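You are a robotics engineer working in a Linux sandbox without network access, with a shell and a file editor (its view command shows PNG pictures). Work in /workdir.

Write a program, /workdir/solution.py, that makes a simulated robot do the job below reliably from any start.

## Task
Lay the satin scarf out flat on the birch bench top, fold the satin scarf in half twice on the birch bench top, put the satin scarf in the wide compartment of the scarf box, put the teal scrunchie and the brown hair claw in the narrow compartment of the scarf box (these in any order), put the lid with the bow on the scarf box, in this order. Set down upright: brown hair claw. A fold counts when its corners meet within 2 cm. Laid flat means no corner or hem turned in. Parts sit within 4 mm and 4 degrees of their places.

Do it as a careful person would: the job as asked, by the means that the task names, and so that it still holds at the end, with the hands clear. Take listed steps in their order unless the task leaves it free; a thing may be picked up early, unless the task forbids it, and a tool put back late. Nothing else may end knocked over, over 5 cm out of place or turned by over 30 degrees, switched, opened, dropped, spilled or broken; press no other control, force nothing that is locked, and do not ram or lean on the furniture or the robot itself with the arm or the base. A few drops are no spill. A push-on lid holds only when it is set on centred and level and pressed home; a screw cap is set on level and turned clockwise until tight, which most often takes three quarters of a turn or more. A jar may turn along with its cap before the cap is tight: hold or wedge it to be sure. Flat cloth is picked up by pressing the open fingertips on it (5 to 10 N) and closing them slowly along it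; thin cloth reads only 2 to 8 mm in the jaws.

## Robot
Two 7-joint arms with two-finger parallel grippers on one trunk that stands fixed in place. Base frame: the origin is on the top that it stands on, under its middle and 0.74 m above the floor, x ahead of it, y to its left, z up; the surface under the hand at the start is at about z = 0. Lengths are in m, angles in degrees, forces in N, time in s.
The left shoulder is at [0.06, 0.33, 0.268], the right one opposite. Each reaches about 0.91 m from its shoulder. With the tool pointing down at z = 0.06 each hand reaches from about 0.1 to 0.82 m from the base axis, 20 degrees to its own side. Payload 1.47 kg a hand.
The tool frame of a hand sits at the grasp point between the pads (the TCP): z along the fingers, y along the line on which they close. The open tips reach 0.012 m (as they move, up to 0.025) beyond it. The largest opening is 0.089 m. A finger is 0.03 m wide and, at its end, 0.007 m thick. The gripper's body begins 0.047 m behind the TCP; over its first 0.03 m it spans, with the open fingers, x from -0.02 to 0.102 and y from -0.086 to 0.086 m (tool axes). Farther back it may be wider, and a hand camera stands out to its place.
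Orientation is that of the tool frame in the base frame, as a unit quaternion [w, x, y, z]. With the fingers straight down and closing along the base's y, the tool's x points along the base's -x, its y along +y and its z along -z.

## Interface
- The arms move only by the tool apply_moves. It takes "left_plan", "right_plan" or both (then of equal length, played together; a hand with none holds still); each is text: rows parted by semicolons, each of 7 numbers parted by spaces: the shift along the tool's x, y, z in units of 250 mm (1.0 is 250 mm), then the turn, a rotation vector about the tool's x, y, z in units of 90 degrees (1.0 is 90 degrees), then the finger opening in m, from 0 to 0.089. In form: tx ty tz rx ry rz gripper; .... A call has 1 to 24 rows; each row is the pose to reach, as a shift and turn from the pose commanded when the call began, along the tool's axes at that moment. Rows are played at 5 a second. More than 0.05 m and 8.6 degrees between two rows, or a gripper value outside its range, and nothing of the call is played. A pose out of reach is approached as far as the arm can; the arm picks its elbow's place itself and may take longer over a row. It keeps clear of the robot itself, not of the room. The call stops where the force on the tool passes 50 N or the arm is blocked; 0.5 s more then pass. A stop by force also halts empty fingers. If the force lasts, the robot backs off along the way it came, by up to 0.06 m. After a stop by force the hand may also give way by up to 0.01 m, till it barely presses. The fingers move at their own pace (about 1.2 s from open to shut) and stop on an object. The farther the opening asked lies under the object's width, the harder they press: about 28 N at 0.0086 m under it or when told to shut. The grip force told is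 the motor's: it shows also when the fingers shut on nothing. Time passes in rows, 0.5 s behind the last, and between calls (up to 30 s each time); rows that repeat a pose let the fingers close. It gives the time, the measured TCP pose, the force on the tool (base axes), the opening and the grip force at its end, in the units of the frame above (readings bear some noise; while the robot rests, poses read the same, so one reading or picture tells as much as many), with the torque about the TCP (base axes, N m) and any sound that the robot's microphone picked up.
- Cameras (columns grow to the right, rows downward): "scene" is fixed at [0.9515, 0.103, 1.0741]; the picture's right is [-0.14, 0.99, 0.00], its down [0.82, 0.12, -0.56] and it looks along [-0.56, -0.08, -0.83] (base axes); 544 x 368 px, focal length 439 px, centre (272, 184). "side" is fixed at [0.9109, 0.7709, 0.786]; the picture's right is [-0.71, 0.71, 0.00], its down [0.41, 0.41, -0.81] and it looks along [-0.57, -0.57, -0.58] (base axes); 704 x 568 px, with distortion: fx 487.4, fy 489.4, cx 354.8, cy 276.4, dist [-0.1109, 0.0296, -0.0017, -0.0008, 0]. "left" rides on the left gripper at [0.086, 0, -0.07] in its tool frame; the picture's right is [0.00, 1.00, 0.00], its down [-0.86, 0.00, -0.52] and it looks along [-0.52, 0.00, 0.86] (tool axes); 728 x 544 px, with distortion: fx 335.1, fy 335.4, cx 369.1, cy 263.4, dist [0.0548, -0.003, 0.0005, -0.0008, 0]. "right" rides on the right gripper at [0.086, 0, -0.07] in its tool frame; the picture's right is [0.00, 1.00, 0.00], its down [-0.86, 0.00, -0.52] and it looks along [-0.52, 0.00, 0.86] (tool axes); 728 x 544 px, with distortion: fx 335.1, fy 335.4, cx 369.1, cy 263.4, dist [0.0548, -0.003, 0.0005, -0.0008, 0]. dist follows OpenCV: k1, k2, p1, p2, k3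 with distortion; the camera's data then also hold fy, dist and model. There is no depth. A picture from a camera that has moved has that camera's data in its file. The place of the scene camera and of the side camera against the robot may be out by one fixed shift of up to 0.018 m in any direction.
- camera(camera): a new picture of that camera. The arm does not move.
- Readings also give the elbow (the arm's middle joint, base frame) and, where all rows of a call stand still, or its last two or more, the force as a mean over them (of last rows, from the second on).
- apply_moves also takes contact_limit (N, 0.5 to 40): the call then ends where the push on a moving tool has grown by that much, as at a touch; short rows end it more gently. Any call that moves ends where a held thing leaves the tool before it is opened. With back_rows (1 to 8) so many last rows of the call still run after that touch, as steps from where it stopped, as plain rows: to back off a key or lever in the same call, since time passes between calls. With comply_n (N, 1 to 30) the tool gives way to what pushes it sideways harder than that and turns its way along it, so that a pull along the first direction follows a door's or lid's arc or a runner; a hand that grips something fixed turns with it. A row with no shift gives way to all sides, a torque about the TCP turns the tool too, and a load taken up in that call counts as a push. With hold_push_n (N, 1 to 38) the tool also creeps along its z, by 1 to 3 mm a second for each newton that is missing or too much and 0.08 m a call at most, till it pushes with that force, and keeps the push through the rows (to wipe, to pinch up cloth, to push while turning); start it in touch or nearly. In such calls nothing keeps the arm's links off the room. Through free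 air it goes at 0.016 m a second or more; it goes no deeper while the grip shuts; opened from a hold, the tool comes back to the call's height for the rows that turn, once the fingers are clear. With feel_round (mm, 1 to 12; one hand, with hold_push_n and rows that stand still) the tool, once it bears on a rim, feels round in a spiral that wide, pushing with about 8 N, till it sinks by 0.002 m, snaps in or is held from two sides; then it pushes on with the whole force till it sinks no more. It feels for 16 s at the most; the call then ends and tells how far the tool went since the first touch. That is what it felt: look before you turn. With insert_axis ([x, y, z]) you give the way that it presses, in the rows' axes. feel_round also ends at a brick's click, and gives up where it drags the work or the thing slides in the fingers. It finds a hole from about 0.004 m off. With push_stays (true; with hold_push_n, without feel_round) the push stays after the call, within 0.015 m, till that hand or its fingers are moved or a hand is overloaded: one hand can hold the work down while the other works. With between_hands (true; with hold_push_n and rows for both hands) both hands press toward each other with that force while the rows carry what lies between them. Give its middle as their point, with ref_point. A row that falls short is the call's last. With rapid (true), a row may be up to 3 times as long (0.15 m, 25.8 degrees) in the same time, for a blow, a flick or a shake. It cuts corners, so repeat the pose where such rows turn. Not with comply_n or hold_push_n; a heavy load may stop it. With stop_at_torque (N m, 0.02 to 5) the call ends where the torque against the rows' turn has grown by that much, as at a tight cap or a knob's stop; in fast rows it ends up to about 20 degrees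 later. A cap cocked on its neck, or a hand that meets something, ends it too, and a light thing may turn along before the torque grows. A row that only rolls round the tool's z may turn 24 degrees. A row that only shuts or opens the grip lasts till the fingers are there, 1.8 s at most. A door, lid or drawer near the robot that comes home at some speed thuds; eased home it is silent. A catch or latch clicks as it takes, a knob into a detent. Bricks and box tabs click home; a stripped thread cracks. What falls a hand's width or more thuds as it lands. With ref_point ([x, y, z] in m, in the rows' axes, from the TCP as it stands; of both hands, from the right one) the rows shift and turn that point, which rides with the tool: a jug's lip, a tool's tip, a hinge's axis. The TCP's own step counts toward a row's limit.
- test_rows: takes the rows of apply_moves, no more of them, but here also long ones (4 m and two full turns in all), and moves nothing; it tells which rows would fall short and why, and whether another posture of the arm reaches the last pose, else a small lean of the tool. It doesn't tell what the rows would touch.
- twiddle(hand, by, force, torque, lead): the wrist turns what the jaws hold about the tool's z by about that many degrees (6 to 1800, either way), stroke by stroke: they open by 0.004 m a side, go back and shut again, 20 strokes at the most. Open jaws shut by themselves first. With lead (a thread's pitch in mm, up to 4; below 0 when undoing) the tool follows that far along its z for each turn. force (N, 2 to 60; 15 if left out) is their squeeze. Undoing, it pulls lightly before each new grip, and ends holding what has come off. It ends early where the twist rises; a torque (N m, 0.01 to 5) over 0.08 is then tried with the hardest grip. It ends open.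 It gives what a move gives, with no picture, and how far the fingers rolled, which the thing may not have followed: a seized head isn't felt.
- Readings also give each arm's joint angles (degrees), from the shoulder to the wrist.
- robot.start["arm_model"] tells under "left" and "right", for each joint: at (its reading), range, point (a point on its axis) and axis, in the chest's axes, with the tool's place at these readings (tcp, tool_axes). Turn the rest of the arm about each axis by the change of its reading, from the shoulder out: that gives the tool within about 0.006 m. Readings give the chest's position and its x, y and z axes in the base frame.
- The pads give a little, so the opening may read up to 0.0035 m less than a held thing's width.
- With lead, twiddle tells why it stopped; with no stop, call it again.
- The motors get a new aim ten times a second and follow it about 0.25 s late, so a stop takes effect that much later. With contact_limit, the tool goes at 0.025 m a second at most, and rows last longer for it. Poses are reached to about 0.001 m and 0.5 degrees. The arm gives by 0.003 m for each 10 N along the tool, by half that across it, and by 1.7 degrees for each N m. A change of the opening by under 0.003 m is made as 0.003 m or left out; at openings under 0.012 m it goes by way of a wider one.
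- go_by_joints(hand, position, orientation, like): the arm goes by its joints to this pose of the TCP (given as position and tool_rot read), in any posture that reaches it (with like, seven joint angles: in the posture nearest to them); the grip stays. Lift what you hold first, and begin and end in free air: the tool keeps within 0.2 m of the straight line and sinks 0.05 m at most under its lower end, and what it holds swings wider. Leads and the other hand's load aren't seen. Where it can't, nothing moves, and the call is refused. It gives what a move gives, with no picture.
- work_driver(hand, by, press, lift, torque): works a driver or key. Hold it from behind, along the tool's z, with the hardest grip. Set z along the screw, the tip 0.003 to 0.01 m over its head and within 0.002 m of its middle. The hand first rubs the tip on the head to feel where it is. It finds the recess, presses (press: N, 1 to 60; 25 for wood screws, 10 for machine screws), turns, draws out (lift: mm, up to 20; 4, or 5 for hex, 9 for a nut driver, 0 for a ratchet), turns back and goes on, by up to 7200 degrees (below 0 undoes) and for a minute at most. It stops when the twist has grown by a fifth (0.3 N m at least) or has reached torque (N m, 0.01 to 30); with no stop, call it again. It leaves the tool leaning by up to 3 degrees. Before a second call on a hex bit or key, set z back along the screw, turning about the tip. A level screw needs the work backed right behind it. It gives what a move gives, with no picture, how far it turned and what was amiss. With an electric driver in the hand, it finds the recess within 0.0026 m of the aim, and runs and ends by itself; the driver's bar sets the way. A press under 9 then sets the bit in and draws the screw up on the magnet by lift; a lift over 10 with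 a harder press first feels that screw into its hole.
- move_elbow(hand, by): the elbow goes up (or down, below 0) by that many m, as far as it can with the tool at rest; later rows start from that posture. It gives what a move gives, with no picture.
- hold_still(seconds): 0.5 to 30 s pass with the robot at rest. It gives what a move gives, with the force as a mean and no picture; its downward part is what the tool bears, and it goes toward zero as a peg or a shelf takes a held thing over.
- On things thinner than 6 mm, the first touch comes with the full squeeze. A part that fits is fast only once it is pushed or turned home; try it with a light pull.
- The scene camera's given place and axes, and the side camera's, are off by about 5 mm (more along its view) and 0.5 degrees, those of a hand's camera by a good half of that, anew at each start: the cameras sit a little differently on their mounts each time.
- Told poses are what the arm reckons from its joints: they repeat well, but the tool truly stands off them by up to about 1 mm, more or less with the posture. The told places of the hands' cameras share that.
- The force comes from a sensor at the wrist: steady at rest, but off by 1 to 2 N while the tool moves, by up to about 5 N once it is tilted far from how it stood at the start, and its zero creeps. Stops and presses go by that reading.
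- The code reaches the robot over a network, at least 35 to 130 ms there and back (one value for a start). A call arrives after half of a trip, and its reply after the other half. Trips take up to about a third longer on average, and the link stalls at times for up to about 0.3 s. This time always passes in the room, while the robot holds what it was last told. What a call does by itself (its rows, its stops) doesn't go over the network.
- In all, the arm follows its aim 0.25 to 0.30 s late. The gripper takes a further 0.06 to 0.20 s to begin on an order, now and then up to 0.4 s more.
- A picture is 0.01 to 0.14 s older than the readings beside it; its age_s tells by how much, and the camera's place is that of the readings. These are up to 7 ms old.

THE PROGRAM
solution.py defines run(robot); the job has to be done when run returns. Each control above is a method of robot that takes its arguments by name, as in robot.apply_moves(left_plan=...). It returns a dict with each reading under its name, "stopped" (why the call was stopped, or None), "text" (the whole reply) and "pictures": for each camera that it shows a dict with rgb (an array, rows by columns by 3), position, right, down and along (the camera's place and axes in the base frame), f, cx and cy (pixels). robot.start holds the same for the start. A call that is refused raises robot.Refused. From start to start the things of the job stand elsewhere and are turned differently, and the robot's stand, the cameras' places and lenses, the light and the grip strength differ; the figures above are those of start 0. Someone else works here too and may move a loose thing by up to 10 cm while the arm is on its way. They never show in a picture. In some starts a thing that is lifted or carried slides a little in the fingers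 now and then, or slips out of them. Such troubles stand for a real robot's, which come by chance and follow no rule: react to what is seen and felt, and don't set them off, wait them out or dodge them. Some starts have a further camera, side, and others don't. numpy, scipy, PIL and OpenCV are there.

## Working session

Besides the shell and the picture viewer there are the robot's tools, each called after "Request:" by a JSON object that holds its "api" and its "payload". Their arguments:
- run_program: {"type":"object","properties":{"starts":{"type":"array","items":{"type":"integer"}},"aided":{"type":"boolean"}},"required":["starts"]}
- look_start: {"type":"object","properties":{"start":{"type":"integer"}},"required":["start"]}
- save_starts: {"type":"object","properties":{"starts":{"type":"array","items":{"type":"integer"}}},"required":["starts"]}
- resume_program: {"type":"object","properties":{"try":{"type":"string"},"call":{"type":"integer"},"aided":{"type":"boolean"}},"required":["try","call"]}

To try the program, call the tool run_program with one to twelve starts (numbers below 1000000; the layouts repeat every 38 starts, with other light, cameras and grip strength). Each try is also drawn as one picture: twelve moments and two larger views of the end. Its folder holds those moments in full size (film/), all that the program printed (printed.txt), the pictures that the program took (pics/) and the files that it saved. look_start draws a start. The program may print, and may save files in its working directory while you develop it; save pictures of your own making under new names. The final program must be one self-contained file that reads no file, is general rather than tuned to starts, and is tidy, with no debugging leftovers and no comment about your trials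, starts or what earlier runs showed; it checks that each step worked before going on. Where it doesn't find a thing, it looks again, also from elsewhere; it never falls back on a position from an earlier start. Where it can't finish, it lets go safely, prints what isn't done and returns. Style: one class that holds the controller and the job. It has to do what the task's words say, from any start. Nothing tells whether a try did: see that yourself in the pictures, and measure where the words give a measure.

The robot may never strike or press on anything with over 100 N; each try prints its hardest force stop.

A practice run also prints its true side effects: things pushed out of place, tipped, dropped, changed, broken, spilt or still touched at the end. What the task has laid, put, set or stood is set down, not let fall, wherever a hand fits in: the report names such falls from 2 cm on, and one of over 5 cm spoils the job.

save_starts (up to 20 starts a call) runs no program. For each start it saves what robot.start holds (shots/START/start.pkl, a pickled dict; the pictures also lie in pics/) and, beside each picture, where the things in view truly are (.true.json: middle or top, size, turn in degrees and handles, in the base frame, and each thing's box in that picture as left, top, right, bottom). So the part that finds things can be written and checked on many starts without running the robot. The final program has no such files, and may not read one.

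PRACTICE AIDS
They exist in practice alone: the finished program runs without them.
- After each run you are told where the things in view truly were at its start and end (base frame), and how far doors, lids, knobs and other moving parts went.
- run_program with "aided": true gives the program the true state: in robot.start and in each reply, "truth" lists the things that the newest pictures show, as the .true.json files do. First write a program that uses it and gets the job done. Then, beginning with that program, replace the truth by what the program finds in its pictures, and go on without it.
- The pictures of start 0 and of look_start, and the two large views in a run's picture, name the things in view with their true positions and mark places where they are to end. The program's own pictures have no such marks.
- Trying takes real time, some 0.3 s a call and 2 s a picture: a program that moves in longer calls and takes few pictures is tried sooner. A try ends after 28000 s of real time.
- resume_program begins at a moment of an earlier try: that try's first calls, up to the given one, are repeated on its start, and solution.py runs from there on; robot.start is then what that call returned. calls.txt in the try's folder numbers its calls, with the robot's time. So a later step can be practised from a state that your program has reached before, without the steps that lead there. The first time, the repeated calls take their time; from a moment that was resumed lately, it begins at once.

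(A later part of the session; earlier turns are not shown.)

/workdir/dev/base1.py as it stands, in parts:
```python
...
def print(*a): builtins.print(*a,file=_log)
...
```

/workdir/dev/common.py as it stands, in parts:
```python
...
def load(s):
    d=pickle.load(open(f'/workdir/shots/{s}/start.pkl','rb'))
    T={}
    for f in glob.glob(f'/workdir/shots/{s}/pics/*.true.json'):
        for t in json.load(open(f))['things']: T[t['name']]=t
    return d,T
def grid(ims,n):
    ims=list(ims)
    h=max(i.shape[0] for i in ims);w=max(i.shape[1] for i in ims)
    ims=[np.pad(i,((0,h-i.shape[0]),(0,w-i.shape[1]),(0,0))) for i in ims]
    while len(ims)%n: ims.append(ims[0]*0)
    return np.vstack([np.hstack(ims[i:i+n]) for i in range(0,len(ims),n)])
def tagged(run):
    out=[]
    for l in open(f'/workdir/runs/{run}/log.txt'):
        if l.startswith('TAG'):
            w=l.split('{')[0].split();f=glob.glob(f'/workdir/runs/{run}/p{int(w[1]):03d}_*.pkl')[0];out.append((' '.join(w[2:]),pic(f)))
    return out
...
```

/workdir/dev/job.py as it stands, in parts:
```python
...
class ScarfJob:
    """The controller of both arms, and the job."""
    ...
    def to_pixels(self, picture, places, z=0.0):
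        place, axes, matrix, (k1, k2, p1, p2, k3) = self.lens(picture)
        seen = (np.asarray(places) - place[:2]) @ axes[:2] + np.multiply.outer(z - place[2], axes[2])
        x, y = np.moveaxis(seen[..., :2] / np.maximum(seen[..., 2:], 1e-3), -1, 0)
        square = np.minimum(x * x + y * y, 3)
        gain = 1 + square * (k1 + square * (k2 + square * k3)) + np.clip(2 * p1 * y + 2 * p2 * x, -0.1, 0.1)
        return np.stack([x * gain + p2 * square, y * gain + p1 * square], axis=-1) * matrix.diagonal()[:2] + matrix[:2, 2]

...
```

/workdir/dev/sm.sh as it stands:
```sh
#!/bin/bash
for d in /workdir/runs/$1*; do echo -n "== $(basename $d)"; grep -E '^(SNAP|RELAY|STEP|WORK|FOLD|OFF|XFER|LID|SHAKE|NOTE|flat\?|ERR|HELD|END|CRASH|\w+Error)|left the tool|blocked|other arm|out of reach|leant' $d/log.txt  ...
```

View /workdir/dev/m.png

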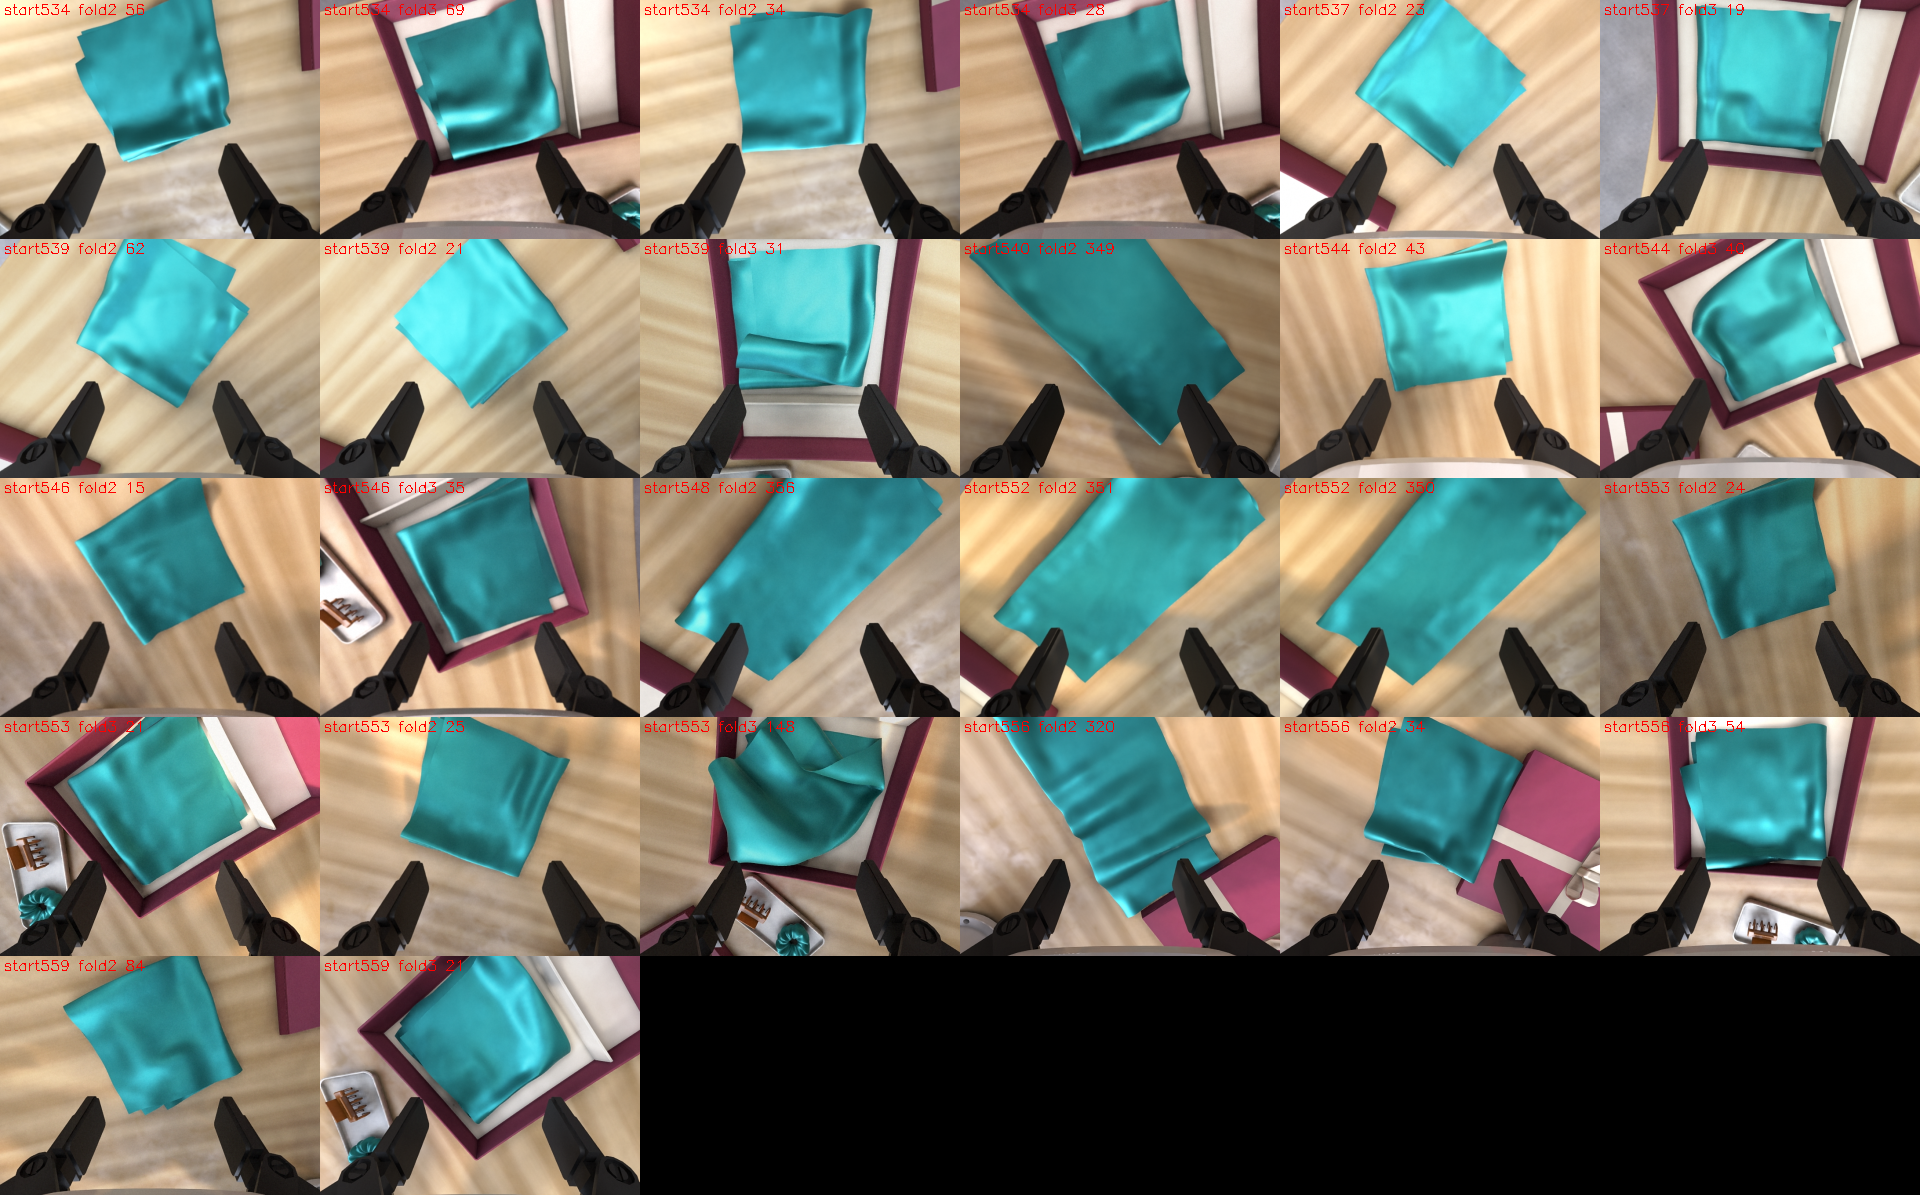

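```bash
cd /workdir/dev; ls; ls ../runs | cut -c1-3 | uniq -c | tr '\n' ' '; ./sm.sh 020 'out of reach, approached as far as the arm can: row 1( /|$)' | cut -c1-420
```

```text
an.py
base0.py
base1.py
common.py
e1.py
e10.py
e11.py
e12.py
e13.py
e14.py
e15.py
e2.py
e3.py
e4.py
e5.py
e6.py
e7.py
e8.py
e9.py
ed.py
fake.py
gs.py
job.py
lg.sh
log.txt
m.png
map.png
map.py
mk.sh
mont.py
ov.py
ov0.png
ov1.png
ov2.png
room.py
sm.sh
src
src_020
src_old
t1.py
t10.py
t11.py
t12.py
t13.py
t14.py
t15.py
t2.py
t3.py
t4.py
t5.py
t6.py
t7.py
t8.py
t9.py
tg.py
wrap.py
      1 003       4 004      12 005       2 006      12 007      12 008      12 009      10 010       1 011       1 012       1 013       1 014       1 015       1 016      12 017      12 018      10 019      12 020      12 021      12 022      12 023 == 020_start122| WORK [370 -150] -30 47 narrow [1 0] | A.26 A.82 A.99 
 FOLD 1 t=136 #83 57 .0/5.6 22 flat [-342 -1 -348 2][-176 -172 177 177][3 1][-1 -1][2 2][1 0] MEET#87 MEET#89 MEET#91 free [-342 -1 -348 2][-176 -172 177 177] | box_scarf the arms cannot get to where they are needed t=156 #92 A.99 
 FOLD 1 t=162 #96 57 .0/5.4 22 flat [-341 -1 -349 2][-175 -171 177 179][3 2][0 0][1 -1][1 -1] MEET#100 MEET#102 MEET#104 free [-341 -1 -349 2][-175 -171 177 179] | box_scarf the arms cannot get to where they are needed t=185 #105 A.99 
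 FOLD 1 t=190 #109 57 .0/3.5 22 flat [-340 0 -347 3][-176 -172 177 178][1 3][-1 0][-1 2][1 0] MEET#114 MEET#116 MEET#118 free [-340 0 -347 3][-176 -172 177 178] | box_scarf the arms cannot get to where they are needed t=212 #119 A.99 
 FOLD 1 t=217 #123 57 .0/7.2 11 flat [-343 -2 -350 1][-178 -174 175 176][4 1][0 0][3 3][1 0] MEET#127 MEET#129 MEET#131 free [-343 -2 -350 1][-178 -174 175 176] | box_scarf the arms cannot get to where they are needed t=240 #132 A.99 
 FOLD 1 t=245 #136 57 .0/5.0 10 flat [-342 -2 -348 2][-175 -172 177 178] MEET#137 [2 3][0 0][0 1][1 0] MEET#143 MEET#145 MEET#147 free [-342 -2 -348 2][-175 -172 177 178] | box_scarf the arms cannot get to where they are needed t=274 #148 END t=276 wall=1015 
== 020_start134| WORK [410 -150] 0 48 narrow [0 0] | A.23 LOSTl#47 A.32 A.46 A.97 A.98 
 FOLD 1 t=196 #118 90 2.1/4.5 22 flat [-343 7 -350 -4][-171 -172 171 171][3 3][-1 2][3 1][1 1] HELD 2.4 2.0 [3 10][3 3][8 -1][-2 -1] 92 [-62 15 -84 -5][-174 -169 172 177] ERR 1 True 91 [170 341 165 359] .97 free [-54 37 -65 -4][-170 -164 176 180] 
 FOLD 2 t=224 #138 6 2.6/2.8 22 flat [-349 -346 0 -4][23 84 87 -4][2 1][-1 0][4 2][4 2] HELD 6.8 3.2 [13 -6][-2 0][6 8][6 8] 92 [-42 -76 12 3][8 84 79 -18] ERR 2 False 318 [332 55 342 19] .89 ERR 1 False 47 [332 55 342 19] .44 free [94 -11 117 106][25 277 66 -17] | box_scarf the corners of a fold do not meet t=250 #158 A.24 SHAKE A.44 A.92 A.98 
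 FOLD 1 t=362 #220 92 2.5/4.8 21 flat [-344 1 -350 -3][-175 -168 172 168][5 3][2 2][4 5][2 2] HELD 2.0 1.5 LOSTr#232 ERR 1 False 343 [341 343 336 335] 1.93 A.96 
 FOLD 1 t=391 #237 88 1.7/4.5 22 flat [-331 3 -350 -1][-177 -170 170 173][4 7][0 5][2 -4][3 -13] HELD 2.0 3.2 [1 9][0 3][10 -4][2 2] 92 [-63 11 -82 -2][-173 -165 173 176] ERR 1 True 39 [171 340 167 359] .97 free [-12 24 -2 -3][-167 -162 174 178] 
 FOLD 2 t=419 #257 3 2.0/2.3 22 flat [-343 -347 -6 -4][85 85 84 48][2 0][-1 -2][3 -2][3 -2] HELD .0 3.2 ERR 2 False 351 [171 344 163 354] 1.92 ERR 1 True 38 [171 344 163 354] .96 
 FOLD 2 t=439 #273 3 2.1/2.1 22 flat [-339 -350 -5 -2][89 84 86 50][-2 7][-4 -1][0 -1][0 -1] HELD 2.0 3.6 [2 -4][-4 -4][7 0][7 0] 92 [-69 -116 -3 2][92 67 86 51] ERR 2 True 31 [172 178 179 176] 1.0 free [40 34 43 49][84 83 82 56] 
 XFER 3 #294 .2 0 before [-2 -8 1 9][8 6 6 -20] -1 HELD 1.5 boxed [86 -29 2 -59][-28 65 67 -105] ERR 3 183 ERR 2 False 183 [148 159 222 170] 1.11 | box_scarf the scarf does not lie folded in the wide compartment t=492 #310 | cap | MEET#341 MEET#343 MEET#344 | put_in_narrow scrunchie the fingers do not get down beside the scrunchie t=538 #344 | LID False 0 .0 .021 LID True 29 .3 .05 | put_lid_on ok t=615 #392 END t=61
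== 020_start137| WORK [330 30] -45 23 narrow [-1 2] | A.3 A.65 A.81 A.99 
 FOLD 1 t=163 #95 -47 .2/7.9 22 flat [-339 2 -347 2][-167 -177 172 174][1 1][1 -1][-1 2][4 5] HELD 2.0 1.6 [1 4][0 -1][11 -1][-1 3] 92 [-79 11 -76 1][-176 -171 172 179] ERR 1 True 12 [171 361 173 350] 1.0 free [14 26 -7 2][-171 -170 175 181] 
 FOLD 2 t=188 #113 46 .6/4.3 22 flat [-354 -353 -2 -6][-75 -87 -87 -78][0 6][0 6][3 1][0 0] HELD 4.7 3.9 [4 4][4 4][1 7][-2 2] 92 [-81 -81 2 0][-65 -84 -92 -80] REACH#130 REACH#132 ERR 2 True 14 [173 179 179 172] 1.01 free [2 -2 9 8][-81 -89 -91 -81] 
 XFER 3 #137 .1 -5 before [-2 -7 5 4][5 -3 -6 4] -3 HELD 2.0 boxed [-14 -6 29 -9][51 -50 -32 31] ERR 3 101 ERR 2 False 101 [162 167 169 191] 1.1 | box_scarf the scarf does not lie folded in the wide compartment t=245 #152 A.27 SHAKE A.38 A.99 A.98 
 FOLD 1 t=358 #211 42 2.5/6.0 22 flat [-355 -4 -335 5][-171 -172 168 166][3 2][1 3][4 1][2 -2] HELD 2.0 2.0 [12 1][1 6][1 2][-2 -1] 92 [-79 -1 -74 15][-169 -174 171 165] ERR 1 True 24 [343 174 359 177] 1.0 free [-26 -2 38 51][-182 -177 161 160] 
 FOLD 2 t=385 #231 -57 .2/14.3 28 flat [-347 -348 -7 2][72 85 90 68][2 -3][4 -1][0 7][0 7] HELD 3.1 3.9 [-6 -3][-11 -2][-1 13][-1 13] 92 [-86 -84 -12 -2][59 76 86 65] ERR 2 True 32 [160 177 171 188] 1.04 free [-3 -10 -21 -7][63 75 90 69] 
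 XFER 3 #254 .4 2 before [6 0 -8 2][-12 0 17 -5] -6 HELD .0 boxed [5 0 -8 2][-13 1 17 -6] ERR 3 33 ERR 2 True 33 [163 177 168 184] 1.03 
 XFER 3 #267 .2 91 before [6 0 -8 2][-12 1 17 -6] -5 HELD .0 boxed [-13 1 17 -6][-5 0 8 -2] ERR 3 33 ERR 2 True 33 [162 177 175 180] 1.03 
 XFER 3 #282 -.2 1 before [6 0 -8 2][-13 1 17 -6] -6 HELD .8 boxed [5 1 -8 2][-13 1 17 -6] ERR 3 33 ERR 2 True 33 [162 177 169 186] 1.04 | box_scarf the scarf does not lie folded in the wide compartment t=466 #294 | cap | | LID False 0 .3 .021 | put_lid_on the lid did not come along t=558 #354 LID False 1 .2 .021 LID True 29 .0 .049 | put_lid_on ok t=614 #391 END t=616 wall=3152 
== 020_start164| WORK [370 -30] -45 51 narrow [-1 0] | A.25 A.75 A.79 A.99 
 FOLD 1 t=151 #86 -49 .0/9.7 11 flat [-344 5 -353 1][-173 -177 171 175][-3 -2][-1 -1][0 0][0 -2] HELD 2.0 2.0 [1 -2][0 -1][21 2][-1 0] 92 [-75 24 -63 -1][-169 -177 171 174] ERR 1 True 10 [173 360 172 349] 1.0 free [19 29 6 9][-179 -179 163 170] 
 FOLD 2 t=177 #105 -136 .2/4.0 22 flat [-343 -350 0 -2][86 90 88 78][-2 3][0 -1][-3 3][-3 3] HELD 2.0 3.9 [1 0][0 -2][4 8][4 8] 92 [-65 -163 -2 -3][79 -16 88 78] ERR 2 True 181 [179 178 175 171] 1.01 free [-19 -143 -5 -5][79 -27 90 81] 
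 XFER 0 #125 .0 9 before [26 -108 41 40][20 -72 30 21] -2 HELD .0 boxed [29 -118 46 42][16 -56 24 16] ERR 3 182 ERR 2 True 182 [178 176 176 172] 1.02 
 XFER 0 #139 .0 7 before [27 -109 42 40][20 -71 30 21] -2 HELD .0 boxed [29 -117 45 43][17 -59 25 16] ERR 3 182 ERR 2 True 182 [178 176 176 172] 1.01 
 XFER 0 #153 .0 6 before [27 -109 42 40][21 -72 30 21] -2 HELD .0 boxed [29 -116 44 42][18 -61 26 17] ERR 3 182 ERR 2 True 182 [177 178 175 173] 1.01 | box_scarf the scarf does not lie folded in the wide compartment t=260 #168 A.25 A.32 A.43 A.99 A.99 
 FOLD 1 t=411 #250 -41 1.5/6.3 22 flat [-344 -2 -339 3][-171 -174 171 173][3 -6][1 -7][1 2][3 1] HELD 2.0 2.0 [4 -3][2 1][-1 3][-2 -2] 92 [-83 -3 -74 7][-175 -178 175 169] REACH#265 REACH#268 REACH#269 REACH#270 REACH#271 REACH#272 REACH#273 free [-83 -3 -74 7][-175 -178 175 169] | box_scarf the arms cannot get to where they are needed t=444 #273 REACH#275 REACH#276 REACH#278 REACH#279 REACH#280 REACH#281 | release t
== 020_start169| WORK [330 -80] -45 48 narrow [2 -1] LOSTl#29 | make_room the lid did not come along t=42 #29 WORK [330 -80] -45 48 narrow [2 -1] | A.35 A.89 A.99 
 FOLD 1 t=145 #87 -44 3.7/7.7 22 flat [-346 0 -345 -2][-172 -175 170 173][4 3][3 3][1 3][-2 2] HELD 1.9 1.9 [2 -3][0 1][1 4][3 -1] 92 [-75 -1 -81 0][-175 -178 174 169] REACH#103 REACH#106 REACH#107 REACH#109 REACH#110 REACH#112 REACH#113 free [-75 -1 -81 0][-175 -178 174 169] | box_scarf the arms cannot get to where they are needed t=175 #113 REACH#115 REACH#116 REACH#117 REACH#118 REACH#119 REACH#120 | release the a
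== 020_start179| WORK [450 -80] 0 33 narrow [-1 0] | A.4 A.62 | box_scarf the arms cannot get to where they are needed t=87 #56 A.62 | box_scarf the arms cannot get to where they are needed t=98 #64 A.62 | box_scarf the arms cannot get to where they are needed t=108 #71 A.62 | box_scarf the arms cannot get to where they are needed t=119 #78 A.62 | box_scarf the arms cannot get to where they are needed t=130 #85 END t
== 020_start40| WORK [430 -70] 0 54 narrow [1 1] | A.26 A.35 A.36 A.35 SHAKE A.3 A.4 LOSTr#127 A.76 A.83 A.96 | box_scarf the arms cannot get to where they are needed t=340 #189 A.96 | box_scarf the arms cannot get to where they are needed t=351 #196 A.96 | box_scarf the arms cannot get to where they are needed t=361 #203 A.96 | box_scarf the arms cannot get to where they are needed t=372 #210 A.96 | box_scarf the ar
== 020_start52| WORK [320 -90] -45 42 narrow [-1 0] | A.32 A.77 A.97 
 FOLD 1 t=127 #70 -35 2.5/6.5 22 flat [-345 6 -350 -7][-172 -174 174 176][2 -1][-1 -4][1 0][0 0] HELD 1.6 2.0 [4 -3][-2 0][-3 2][-2 -1] 92 [-73 6 -82 -1][-174 -178 174 172] ERR 1 True 6 [171 360 172 353] 1.0 free [1 7 6 7][-176 -180 174 170] 
 FOLD 2 t=156 #92 -126 .2/4.0 22 flat [-355 -351 -1 -5][85 86 87 82][-3 1][-4 0][0 7][0 7] HELD 2.0 .0 ERR 2 False 349 [167 354 171 350] 1.97 ERR 1 True 5 [167 354 171 350] .99 
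 FOLD 2 t=175 #107 -125 .3/4.0 22 flat [-349 -347 0 -4][85 85 87 83][-2 0][-1 -2][0 2][0 2] HELD 2.9 3.6 [2 4][-1 -1][7 2][7 2] 92 [-77 -78 3 0][80 69 91 86] MEET#124 ERR 2 True 25 [179 176 173 172] .99 free [1 -11 7 5][88 81 94 90] 
 XFER 1 #129 .0 -3 before [1 -12 7 4][0 -7 5 1] -2 HELD 1.3 LOSTl#141 boxed [0 -10 6 4][0 -6 5 1] ERR 3 23 ERR 2 True 23 [178 175 172 175] 1.0 
 XFER 1 #150 .0 -4 before [0 -11 7 4][0 -5 5 0] -3 HELD .0 boxed [0 -11 7 4][0 -6 5 1] ERR 3 23 ERR 2 True 23 [177 175 173 177] 1.0 
 XFER 1 #165 .0 -5 before [0 -11 7 4][0 -5 4 1] -2 HELD .4 boxed [0 -11 7 4][0 -5 5 0] ERR 3 23 ERR 2 True 23 [177 175 175 174] 1.0 | box_scarf the scarf does not lie folded in the wide compartment t=275 #179 A.25 A.35 A.35 A.54 A.72 A.7 A.42 A.46 SHAKE A.38 LOSTr#312 A.44 A.44 A.65 A.69 | box_scarf the scarf does not lie flat t=670 #378 | cap | cap | cap | cap | cap | cap END t=670 wall=4159 
== 020_start59| WORK [400 0] -45 51 narrow [-1 1] | A.31 A.65 A.89 A.98 
 FOLD 1 t=156 #90 -46 .0/6.2 11 flat [-345 6 -347 0][-166 -173 174 177][-1 3][0 -1][1 4][-1 9] HELD 2.0 2.0 [1 4][-1 -4][10 -3][-1 1] 92 [-61 14 -74 0][-173 -169 177 181] ERR 1 True 8 [168 360 166 345] .97 free [27 31 2 -1][-164 -166 179 182] 
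 FOLD 2 t=180 #108 -130 .5/4.2 22 flat [-350 -353 -4 -7][87 85 85 82][1 1][-3 -2][2 8][2 8] HELD 3.3 3.3 [6 5][-2 2][1 13][1 13] 92 [-83 -81 3 0][79 80 86 83] ERR 2 True 12 [177 177 173 174] 1.0 free [6 0 10 9][90 86 88 86] 
 XFER 1 #130 .0 -10 before [0 -6 4 3][2 0 0 -2] -1 HELD .0 boxed [0 -6 4 3][2 0 0 -2] ERR 3 11 ERR 2 True 11 [177 175 173 174] 1.01 
 XFER 1 #144 .0 -10 before [0 -6 4 3][2 1 0 -2] -1 HELD .0 boxed [0 -6 4 3][2 0 0 -2] ERR 3 11 ERR 2 True 11 [177 177 173 174] 1.01 
 XFER 1 #159 .0 -11 before [0 -6 4 2][2 1 0 -2] -1 HELD .0 boxed [0 -6 4 3][2 0 0 -2] ERR 3 11 ERR 2 True 11 [175 177 172 176] 1.0 | box_scarf the scarf does not lie folded in the wide compartment t=258 #174 A.25 A.27 LOSTr#205 A.37 A.56 A.98 
 FOLD 1 t=417 #258 138 .4/5.6 11 flat [-344 -3 -347 4][-170 -173 168 172][2 3][0 0][3 2][1 2] HELD 2.0 2.0 [6 2][3 1][4 4][-2 1] 92 [-348 2 -346 5][89 94 171 176] ERR 1 True 5 [357 171 350 165] .98 free [-345 4 -346 6][175 178 171 182] 
 FOLD 2 t=445 #279 138 1.4/5.1 28 flat [-352 -353 -1 -3][85 81 88 84][2 2][1 0][0 -3][0 -3] HELD 3.3 2.9 [-1 7][-1 -2][1 -7][1 -7] 92 [-72 -78 -1 -3][85 79 94 89] ERR 2 True 13 [172 175 173 176] .98 free [1 -6 2 1][88 85 95 91] 
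 XFER 1 #305 .1 89 before [2 -6 2 1][-2 -4 5 1] REACH#306 REACH#310 REACH#314 | box_scarf the arms cannot get to where they are needed t=501 #317 | cap REACH#337 | put_in_narrow claw the claw did not come along t=533 #342 REACH#347 REACH#351 REACH#355 | put_in_narrow claw the arms cannot get to where they are needed t=560 #358 REACH#376 | put_in_narrow claw the claw did not come along t=591 #381 REACH#386 REACH#390 R
== 020_start81| WORK [400 -150] 0 48 narrow [1 -1] | A.28 A.76 A.4 A.56 SHAKE A.58 LOSTr#101 A.68 A1.0 
 FOLD 1 t=238 #131 90 2.3/4.8 22 flat [-352 1 -344 1][-175 -173 171 173][1 3][1 3][2 4][1 0] HELD 2.0 2.4 [3 -3][-1 1][-1 8][-2 2] 92 [-77 0 -64 5][-175 -178 174 168] ERR 1 True 90 [343 172 359 172] 1.0 free [-86 -9 -24 63][-172 -187 174 150] 
 FOLD 2 t=269 #152 -11 3.1/3.4 21 flat [-353 -347 -3 -2][-2 88 89 10][2 3][0 1][2 -1][2 -1] HELD 2.4 3.6 [6 -1][0 -2][7 3][7 3] 92 [-26 -85 3 5][-33 80 88 15] ERR 2 True 121 [173 182 181 174] 1.04 free [17 4 11 24][-23 77 98 19] 
 XFER 2 #173 .1 8 before [-5 -6 4 7][-66 35 55 -25] -9 HELD 1.5 boxed [47 -72 -18 43][79 96 -85 -90] ERR 3 223 ERR 2 False 224 [142 136 252 233] 1.21 | box_scarf the scarf does not lie folded in the wide compartment t=325 #190 A.31 SHAKE A.31 A.65 A.99 
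 FOLD 1 t=434 #241 91 .6/4.8 10 flat [-343 5 -349 -4][-173 -170 173 174][4 4][1 3][2 -1][-1 -2] HELD 2.0 .9 ERR 1 False 346 [340 344 344 343] 1.97 A.99 
 FOLD 1 t=461 #256 93 .6/6.3 10 flat [-338 7 -350 -4][-173 -172 173 173][3 4][1 2][2 3][-1 1] HELD 2.4 2.0 [-3 2][-1 0][3 5][0 4] 92 [-64 7 -80 -7][-171 -172 174 173] ERR 1 False 255 [345 133 387 316] 1.28 A.64 free [-529 -311 -188 -86][-53 -279 -55 -14] | box_scarf the corners of a fold do not meet t=496 #278 | cap | | LID False 0 .1 .021 LOSTr#342 LID False 37 3.2 .058 | put_lid_on the lid does not sit on the box t
== 020_start89| WORK [410 -70] 0 51 narrow [1 -1] | A.3 A.66 A.73 A.95 A.98 
 FOLD 1 t=173 #105 -87 .2/3.4 22 flat [-347 -2 -339 6][-175 -173 171 170][3 0][3 1][3 3][-1 0] HELD 1.9 1.9 [-1 4][-1 0][2 5][1 3] 92 [-81 -3 -63 4][-172 -172 169 173] ERR 1 True 77 [353 168 346 168] .97 free [-88 -14 -3 71][-157 -175 181 164] 
 FOLD 2 t=208 #128 -11 1.9/12.6 21 flat [-349 -349 1 -1][-10 -86 -87 -10][3 -1][3 -1][0 3][-1 2] HELD 1.9 1.9 [3 2][3 2][-2 0][-2 -2] 92 [-15 -81 -2 -3][44 -81 -85 -22] REACH#146 ERR 2 True 129 [174 179 165 171] .98 free [13 -56 -1 6][31 -74 -91 -21] 
 XFER 2 #152 .1 17 before [16 -43 13 14][72 -39 -52 19] -7 HELD 1.9 boxed [22 5 -69 42][3 -20 34 -17] ERR 3 131 ERR 2 False 131 [187 161 90 176] .72 | box_scarf the scarf does not lie folded in the wide compartment t=268 #172 A.18 SHAKE A.27 A.35 A.39 LOSTl#228 A.41 A.44 A.48 A.5 A.48 SHAKE A.45 A.76 A.84 A.98 
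 FOLD 1 t=706 #393 87 1.6/4.5 22 flat [-353 2 -339 1][-168 -174 166 173][6 7][5 7][2 4][-1 1] HELD 1.9 1.9 [16 3][0 5][-4 3][-1 -1] 92 [-80 -4 -67 16][-167 -176 173 170] REACH#409 REACH#411 REACH#412 REACH#413 REACH#415 REACH#416 REACH#418 REACH#419 free [-80 -4 -67 16][-167 -176 173 170] | box_scarf the arms cannot get to where they are needed t=744 #420 | cap | cap | cap | cap | cap | cap END t=744 wall=4965 
== 020_start98| WORK [390 -10] -45 51 narrow [0 1] | A.37 A.36 A.99 
 FOLD 1 t=124 #69 -42 .3/6.5 11 flat [-350 4 -341 -2][-175 -174 177 174][3 -1][2 -3][1 -1][-1 -1] HELD 1.9 1.6 [10 -2][-1 4][-2 3][1 -3] 92 [-80 -2 -76 9][-170 -180 175 168] REACH#84 REACH#87 ERR 1 True 87 [169 359 171 347] .99 free [-87 -1 -42 20][-171 -181 175 167] 
 FOLD 2 t=154 #90 -136 .3/4.0 22 flat [-353 -348 0 -4][21 83 88 1][-1 2][0 2][1 4][1 4] HELD 1.9 2.4 [14 0][-3 4][3 14][3 14] 92 [-103 -77 15 9][24 79 82 -6] ERR 2 True 93 [175 177 174 172] 1.01 free [50 29 38 44][28 75 85 -8] 
 XFER 2 #110 .2 -7 before [9 -10 -1 2][-17 30 40 -53] -2 HELD 1.6 boxed [59 -97 -36 74][7 79 -29 -57] ERR 3 219 ERR 2 False 219 [148 231 190 204] 1.39 | box_scarf the scarf does not lie folded in the wide compartment t=206 #127 A.35 A.6 A.91 A.99 
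 FOLD 1 t=314 #185 44 .0/5.8 10 flat [-342 5 -347 -1][-171 -175 171 171][3 -1][4 -4][2 2][1 -1] HELD 1.9 1.9 [1 0][-1 0][5 3][-2 1] 92 [-343 4 -345 5][-177 -174 -96 -105] ERR 1 True 18 [173 356 170 343] .99 free [-343 3 -342 5][-178 -177 -180 -159] 
 FOLD 2 t=337 #202 -134 .3/4.8 22 flat [-349 -347 -2 -1][71 89 88 87][2 2][-1 -1][0 4][0 4] HELD 2.4 3.2 [12 17][4 -2][17 -9][17 -9] 92 [-87 -82 5 5][70 70 104 102] ERR 2 False 36 [180 190 172 173] 1.09 ERR 1 False 18 [180 190 172 173] .55 free [16 1 21 21][91 95 123 122] | box_scarf the corners of a fold do not meet t=369 #224 A.27 LOSTl#237 A.51 A.48 A.98 
 FOLD 1 t=490 #291 -45 .3/6.0 11 flat [-344 -2 -341 6][-166 -171 167 167][-2 4][-2 3][-1 0][0 1] HELD 1.9 1.9 [5 2][-1 3][4 6][1 2] 92 [-77 -2 -69 10][-168 -172 171 166] REACH#308 ERR 1 True 5 [172 355 164 341] .98 free [-2 -2 9 13][-176 -173 168 166] 
 FOLD 2 t=520 #311 -137 .5/2.4 22 flat [-346 -345 -6 -2][83 87 84 84][2 1][2 0][1 1][1 1] HELD 3.5 3.5 [5 9][-1 3][3 2][3 2] 92 [-74 -81 -2 2][77 83 88 87] ERR 2 True 7 [176 177 169 169] .99 free [8 6 8 12][84 89 87 87] 
 XFER 2 #333 -.4 -1 before [0 -3 -1 4][-3 2 0 1] -1 HELD .0 boxed [1 -2 -1 2][-1 4 -2 -1] ERR 3 7 ERR 2 True 7 [168 177 171 170] .98 
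 XFER 2 #346 -.1 -6 before [1 -2 -1 2][-1 4 -2 -1] 2 HELD 1.9 boxed [58 -70 -49 61][26 23 33 -82] ERR 3 169 ERR 2 False 169 [83 281 116 282] 1.09 | box_scarf the scarf does not lie folded in the wide compartment t=588 #360 | cap | | LID False 0 .1 .021 LID False 32 1.7 .053 | put_lid_on the lid does not sit on the box t=697 #431 | cap | cap | cap END t=697 wall=3905 
```

```bash
cd /workdir/dev; cat src_020/g_fold.py; cat wrap.py
```

```text
    # ---- Folding. Both hands pinch one edge at its ends and bring it over to the opposite edge.

    def fold_paths(self, near, far, layers):
        """The strain and the paths, by hand, that bring two corners onto two others."""
        ahead, plans = unit(np.sum(far - near, axis=0)), []
        depth = FOLD_DEPTH + 0.003 * (layers - 1)
        for hands, lean in itertools.product((HANDS, HANDS[::-1]), (22, 11)):
            choices = {}
            for hand, corner, goal, other in zip(hands, near, far, near[::-1]):
                span = goal - corner - (2 * depth + 0.003) * ahead
                arc = np.array([pose(share * span, z, 0, share**2 * lean * ahead) for share, z in FOLD_ARC])
                arc[-1, 2] += 0.004 * (layers - 1) + 0.0002 * (22 - lean)
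                grips = self.pinch_poses(corner + depth * ahead + FOLD_INSET * unit(other - corner), ahead, 0.2)
                choices[hand] = [(cost + 0.1 * (22 - lean), grip + arc) for cost, grip in grips]
            plans.append(self.easiest(choices))
        return min(plans, key=lambda plan: plan[0])

    def plan_fold(self, corners, layers):
        """The cost of the best fold with what follows it, its paths, and the corners that move and that stay."""
        plans = []
        for ring in (np.roll(corners, -edge, axis=0) for edge in range(4)):
            near, far = ring[:2], ring[:1:-1]
            crease = (near + far) / 2
            if length(far - near).min() > 0.75 * SCARF:
                cost, paths = self.fold_paths(near, far, layers)
                cost += 2 * over(cost, MAX_STRAIN) + 400 * over(0.012, self.room(ring).min())
                if layers == 1:
                    cost += self.plan_fold(np.vstack([crease, ring[2:]]), 2)[0]
                else:
                    cost += self.plan_boxing(crease.mean(axis=0), unit(np.sum(far - near, axis=0)))[0] / 2
                plans.append((cost, paths, near, far))
        return min(plans, key=lambda plan: plan[0])

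    def corner_offset(self, picture, corner, outward, sideways):
        """How far a corner of the cloth lies from where it was thought to be, by the two hems that meet in it."""
        steps, offset = np.arange(-0.022, 0.03, 0.0005), np.zeros(2)
        for out, along, inset in ((outward, sideways, FOLD_INSET), (sideways, outward, 0.022)):
            places = corner - np.linspace(inset - 0.007, inset + 0.007, 7)[:, None, None] * along + steps[:, None] * out
            teal = self.sampled(picture, self.teal(picture), places, 0.002)[0] > 0.5
            hems = [steps[line].max() for line in teal if line[:5].any() and not line[-1]]
            offset += out * np.median(hems or 0)
        return offset

    def fold_over(self, corners, layers):
        """One go at a fold. The hems are measured anew before the pinch and again before the edge is set down."""
        def offsets(targets, outward):
            return np.array([self.corner_offset(self.picture(hand), target, outward, unit(target - other))
                             for hand, target, other in zip(paths, targets, targets[::-1])])

        _, paths, near, far = self.plan_fold(corners, layers)
        ahead = self.fold_way = unit(np.sum(far - near, axis=0))
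        self.travel({hand: shifted(path[0], z=CLEAR_HEIGHT) for hand, path in paths.items()}, BITE)
        at_start = offsets(near, -ahead)
        if length(at_start).max() > 0.02:
            return
        paths = {hand: shifted(path, offset) for (hand, path), offset in zip(paths.items(), at_start)}
        held = self.pinch({hand: path[0] for hand, path in paths.items()}, BITE + 0.003 * (layers - 1), sweep=ahead,
                          push=5 + 3 * layers)
        going = (len(held) == 2 and self.move({hand: path[1] for hand, path in paths.items()}, step=0.02)
                 and self.move({hand: path[2:-1] for hand, path in paths.items()}, step=0.025))
        if not going or len(self.holding(HANDS)) < 2:
            done = length(paths["left"][:, :3] - self.aim["left"][:3]).argmin()
            self.move({hand: shifted(path[done::-1], -0.003 * ahead, 0.007) for hand, path in paths.items()}, step=0.025)
            self.let_go({hand: -ahead for hand in paths}, BITE)
            return
        at_end = offsets(far, ahead)
        lengthwise = (at_end - at_start) @ ahead + 0.8 * np.clip(at_end @ ahead - 0.002, 0, 0.012) + 0.003 * layers - 0.005
        sideways = np.mean(at_end - at_start, axis=0) @ leftward(ahead) * leftward(ahead)
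        self.move({hand: shifted(path[-1], along * ahead + sideways) for (hand, path), along in zip(paths.items(), lengthwise)},
                  step=0.015)
        self.pay_out(ahead)

    def pay_out(self, ahead):
        """Open the jaws a little and draw them on, so that the gathered hem runs out flat."""
        rows = {hand: [shifted(self.aim[hand], step * ahead, 0.002) for step in np.linspace(0.004, 0.05, 7)] for hand in HANDS}
        if not self.play(rows, {hand: 0.012 for hand in HANDS}):
            self.set_jaws(HANDS, 0.02)
        self.move({hand: shifted(self.aim[hand], z=0.05) for hand in HANDS})

    def is_folded(self, outline, times):
        """Whether the outline is the oblong of a scarf folded so many times."""
        if times == 0:
            return self.lies_flat(outline)
        corners = self.corners_of(outline)
        sides = np.sort(length(corners - np.roll(corners, 1, axis=0)))
        excess = sides - SCARF / np.array([2, 2, times, times])
        return 0.95 < self.area(outline) * 2**times / SCARF**2 < 1 + 0.035 * times and -0.016 < excess.min() < excess.max() < 0.013

    def fold(self, outline, layers):
        """Fold the scarf in half; gives its new outline."""
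        for _ in range(3):
            self.fold_over(self.corners_of(outline), layers)
            outline = self.look_at_scarf()[0]
            if self.is_folded(outline, layers):
                return outline
            if not self.is_folded(outline, layers - 1):
                break
        raise Unfinished("the corners of a fold do not meet")

    # ---- The folded scarf goes into the box, hanging from the middle of its last crease.

    def plan_boxing(self, crease, inward):
        lays = []
        for ahead in way(self.places["box"][3] + np.arange(0, 360, 90)):
            turn = wrap(heading(-ahead) - heading(inward))
            lays.append((0.003 * abs(turn), Lay(self.in_box(WIDE_MIDDLE) + 0.07 * ahead, ahead, turn, 0.16, 0.23, 0.007)))
        return self.plan_carry({"left": (crease + 0.016 * inward, inward)}, lays)

    def lift_into_box(self, outline, inward):
        corners = self.corners_of(outline)
        sides = np.roll(corners, -1, axis=0) - corners
        edge = np.argmax(leftward(sides) @ inward)
        inward = leftward(unit(sides[edge]))
        _, poses, lay = self.plan_boxing(corners[edge] + sides[edge] / 2, inward)
        if self.pinch(poses, 0.028, floor=0.001, sweep=inward, push=10):
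            self.carry(poses, lay, opening=0.016)

    def box_scarf(self):
        outline = self.fold(self.fold(self.lay_flat(), 1), 2)
        for _ in range(3):
            self.lift_into_box(outline, self.fold_way)
            outline = self.look_at_scarf()[0]
            if outside(outline, self.in_box(WIDE_MIDDLE), self.places["box"][3], (0.21, 0.21)).max() < 0.008:
                return
            if not self.is_folded(outline, 2):
                break
        raise Unfinished("the scarf does not lie folded in the wide compartment")


import os,re,time,pickle,traceback,builtins
_log=open('log.txt','w',buffering=1)
def log(*a):
    builtins.print(*[np.round(x,3).tolist() if isinstance(x,(np.ndarray,float)) else x for x in a],file=_log)
class Spy:
    def __init__(s,robot):
        s.r=robot;s.start=dict(robot.start);s.Refused=robot.Refused;s.n=0;s.T={};s.t0=time.time();s.note(s.start)
        if 'left_position' not in s.start: s.start.update(robot.hold_still(seconds=.5))
        s.start.setdefault('arm_model',{'left':{'point':[[.06,.33,0]]},'right':{'point':[[.06,-.33,0]]}})
        s.t=s.start['time_s'];s.last=s.start
    def note(s,r):
        for t in r.get('truth',[]): s.T[t['name']]=t
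    def camera(s,camera):
        r=s.r.camera(camera=camera);s.n+=1;s.note(r);p=dict(r['pictures'][camera],camera=camera,gap=s.last.get(camera+'_finger_gap'),truth=dict(s.T))
        cv2.imwrite('p%03d_%s.png'%(s.n,camera),p.pop('rgb')[...,::-1]);pickle.dump(p,open('p%03d_%s.pkl'%(s.n,camera),'wb'))
        t=s.T.get('satin scarf',{})
        log('  pic',s.n,camera,t.get('own_corners'),t.get('lies_open'),t.get('top_z'));return r
    def __getattr__(s,name):
        def call(**k):
            w=time.time();r=getattr(s.r,name)(**k);s.n+=1
            if 'time_s' in r:
                hs=[h for h in HANDS if h+'_plan' in k] or HANDS
                log('    #%d %s rows %d %s t=%.0f dt=%.1f w=%.0f'%(s.n,name[:5],k.get(hs[0]+'_plan','').count(';')+1,{a:b for a,b in k.items() if 'plan' not in a} or '',r['time_s'],r['time_s']-s.t,time.time()-w),
                    *['|%s %s F%s gap %s/%s J%s'%(h[0],np.round(r[h+'_position'],3).tolist(),r[h+'_wrist_force'],r[h+'_finger_gap'],r[h+'_finger_force'],np.int32(r[h+'_joint angles']).tolist()) for h in hs])
                s.t=r['time_s'];s.last=r
                x=[l for l in r['text'].split('\n') if not re.match(r'(left_|right_|chest|time_s|left joints|right joints)',l)]
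                if x: log('   !',s.n,' / '.join(x)[:260])
            return r
        return call
def traced(cls,names):
    for n in names:
        def mk(f,n):
            def g(self,*a,**k):
                log('>',n,'#%d'%self.robot.n);r=f(self,*a,**k)
                if r is not None and len(repr(r))<200: log('<',n,r)
                return r
            return g
        if hasattr(cls,n): setattr(cls,n,mk(getattr(cls,n),n))
def run(robot):
    start=int(re.findall(r'start(\d+)',os.getcwd())[0]);spy=Spy(robot)
    try: main(spy,start)
    except Exception: log('CRASH',traceback.format_exc());builtins.print('crash')
    log('END t=%.0f wall=%.0f'%(spy.t,time.time()-spy.t0))
```

```bash
cd /workdir/dev; python3 -c "import mujoco" 2>&1 | tail -1; which gcc g++ cc clang; python3 -c "import numba" 2>&1 | tail -1; grep -n "^FOLD" -A1 src_020/a_head.py; cat tg.py; cat common.py; python3 - <<'E'
import pickle,glob
p=pickle.load(open(sorted(glob.glob('/workdir/runs/023_start537/p*.pkl'))[-1],'rb'))
print(p['truth']['satin scarf'])
E
```

```text
ModuleNotFoundError: No module named 'numba'
39:FOLD_DEPTH = 0.04
40:FOLD_INSET = 0.019
41:FOLD_ARC = np.array([[0, 0], [0.1, 0.04], [0.3, 0.088], [0.5, 0.116], [0.72, 0.092], [0.92, 0.036], [1, 0.0065]])
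42-SIZE = {"box": np.array([0.290, 0.216, 0.042]), "lid": np.array([0.2245, 0.2985, 0.0175])}
import sys
from common import *
# tg.py runprefix tagprefix ncols width
ims=[]
for d in sorted(glob.glob(f'/workdir/runs/{sys.argv[1]}*')):
    r=d.split('/')[-1]
    for tag,p in tagged(r):
        if any(tag.startswith(t) for t in sys.argv[2].split(',')):
            im=p['rgb'][...,::-1].copy();k=float(sys.argv[4])/im.shape[1];im=cv2.resize(im,None,fx=k,fy=k,interpolation=cv2.INTER_AREA)
            cv2.putText(im,r[4:]+' '+tag,(3,14),0,.5,(0,0,255),1);ims.append(im)
g=grid(ims,int(sys.argv[3]));cv2.imwrite('m.png',g);print(len(ims),g.shape)
import pickle,numpy as np,json,sys,cv2,glob
def load(s):
    d=pickle.load(open(f'/workdir/shots/{s}/start.pkl','rb'))
    T={}
    for f in glob.glob(f'/workdir/shots/{s}/pics/*.true.json'):
        for t in json.load(open(f))['things']: T[t['name']]=t
    return d,T
def grid(ims,n):
    ims=list(ims)
    h=max(i.shape[0] for i in ims);w=max(i.shape[1] for i in ims)
    ims=[np.pad(i,((0,h-i.shape[0]),(0,w-i.shape[1]),(0,0))) for i in ims]
    while len(ims)%n: ims.append(ims[0]*0)
    return np.vstack([np.hstack(ims[i:i+n]) for i in range(0,len(ims),n)])
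def tagged(run):
    out=[]
    for l in open(f'/workdir/runs/{run}/log.txt'):
        if l.startswith('TAG'):
            w=l.split('{')[0].split();f=glob.glob(f'/workdir/runs/{run}/p{int(w[1]):03d}_*.pkl')[0];out.append((' '.join(w[2:]),pic(f)))
    return out
def pic(f):
    p=pickle.load(open(f,'rb'));p['rgb']=cv2.imread(f[:-3]+'png')[...,::-1].copy();p['file']=f;p.setdefault('gap',.088);return p
S18=(0,7,8,14,16,17,21,23,24,26,27,86)
{'name': 'satin scarf', 'centre': [0.515, 0.172, 0.007], 'corners': [[0.419, 0.251, 0.005], [0.44, 0.075, 0.005], [0.618, 0.107, 0.012], [0.588, 0.274, 0.015]], 'top_z': 0.027, 'own_corners': [[0.44, 0.075, 0.005], [0.458, 0.07, 0.007], [0.445, 0.078, 0.004], [0.442, 0.08, 0.005]], 'lies_open': 0.26}which: no gcc in (/usr/local/sbin:/usr/local/bin:/usr/sbin:/usr/bin:/sbin:/bin)
which: no g++ in (/usr/local/sbin:/usr/local/bin:/usr/sbin:/usr/bin:/sbin:/bin)
which: no cc in (/usr/local/sbin:/usr/local/bin:/usr/sbin:/usr/bin:/sbin:/bin)
which: no clang in (/usr/local/sbin:/usr/local/bin:/usr/sbin:/usr/bin:/sbin:/bin)
```

```bash
cd /workdir/dev; python3 -c "import mujoco; print(mujoco.__version__)"; nproc
```

```text
3.10.0
2
```

```bash
cd /workdir/dev; cat > v1.py <<'E'
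import sys
from common import *
import job
J=job.ScarfJob.__new__(job.ScarfJob);J.mount={n:np.zeros(6) for n in ('left','right','scene')}
ims=[]
for d in sorted(glob.glob(f'/workdir/runs/{sys.argv[1]}*')):
    r=d.split('/')[-1]
    for tag,p in tagged(r):
        if any(tag.startswith(t) for t in sys.argv[2].split(',')):
            C=np.array(p['truth']['satin scarf']['own_corners'])
            if np.ptp(C,axis=0).max()>.1: continue
            px=np.array([J.to_pixels(p,c[:2],c[2]) for c in C]);m=px.mean(0)
            M=np.float32([[3,0,200-3*m[0]],[0,3,200-3*m[1]]]);im=cv2.warpAffine(p['rgb'][...,::-1].copy(),M,(400,400),flags=cv2.INTER_CUBIC)
            for q in px: cv2.circle(im,tuple(np.int32((q-m)*3+200).tolist()),2,(0,0,255),-1)
            cv2.putText(im,r[9:]+' '+tag,(3,14),0,.5,(0,0,255),1);ims.append(im)
g=grid(ims[:20],5);cv2.imwrite('m.png',g);print(len(ims),g.shape)
E
python3 v1.py 023 fold2,fold3
```

```text
20 (1600, 2000, 3)
```

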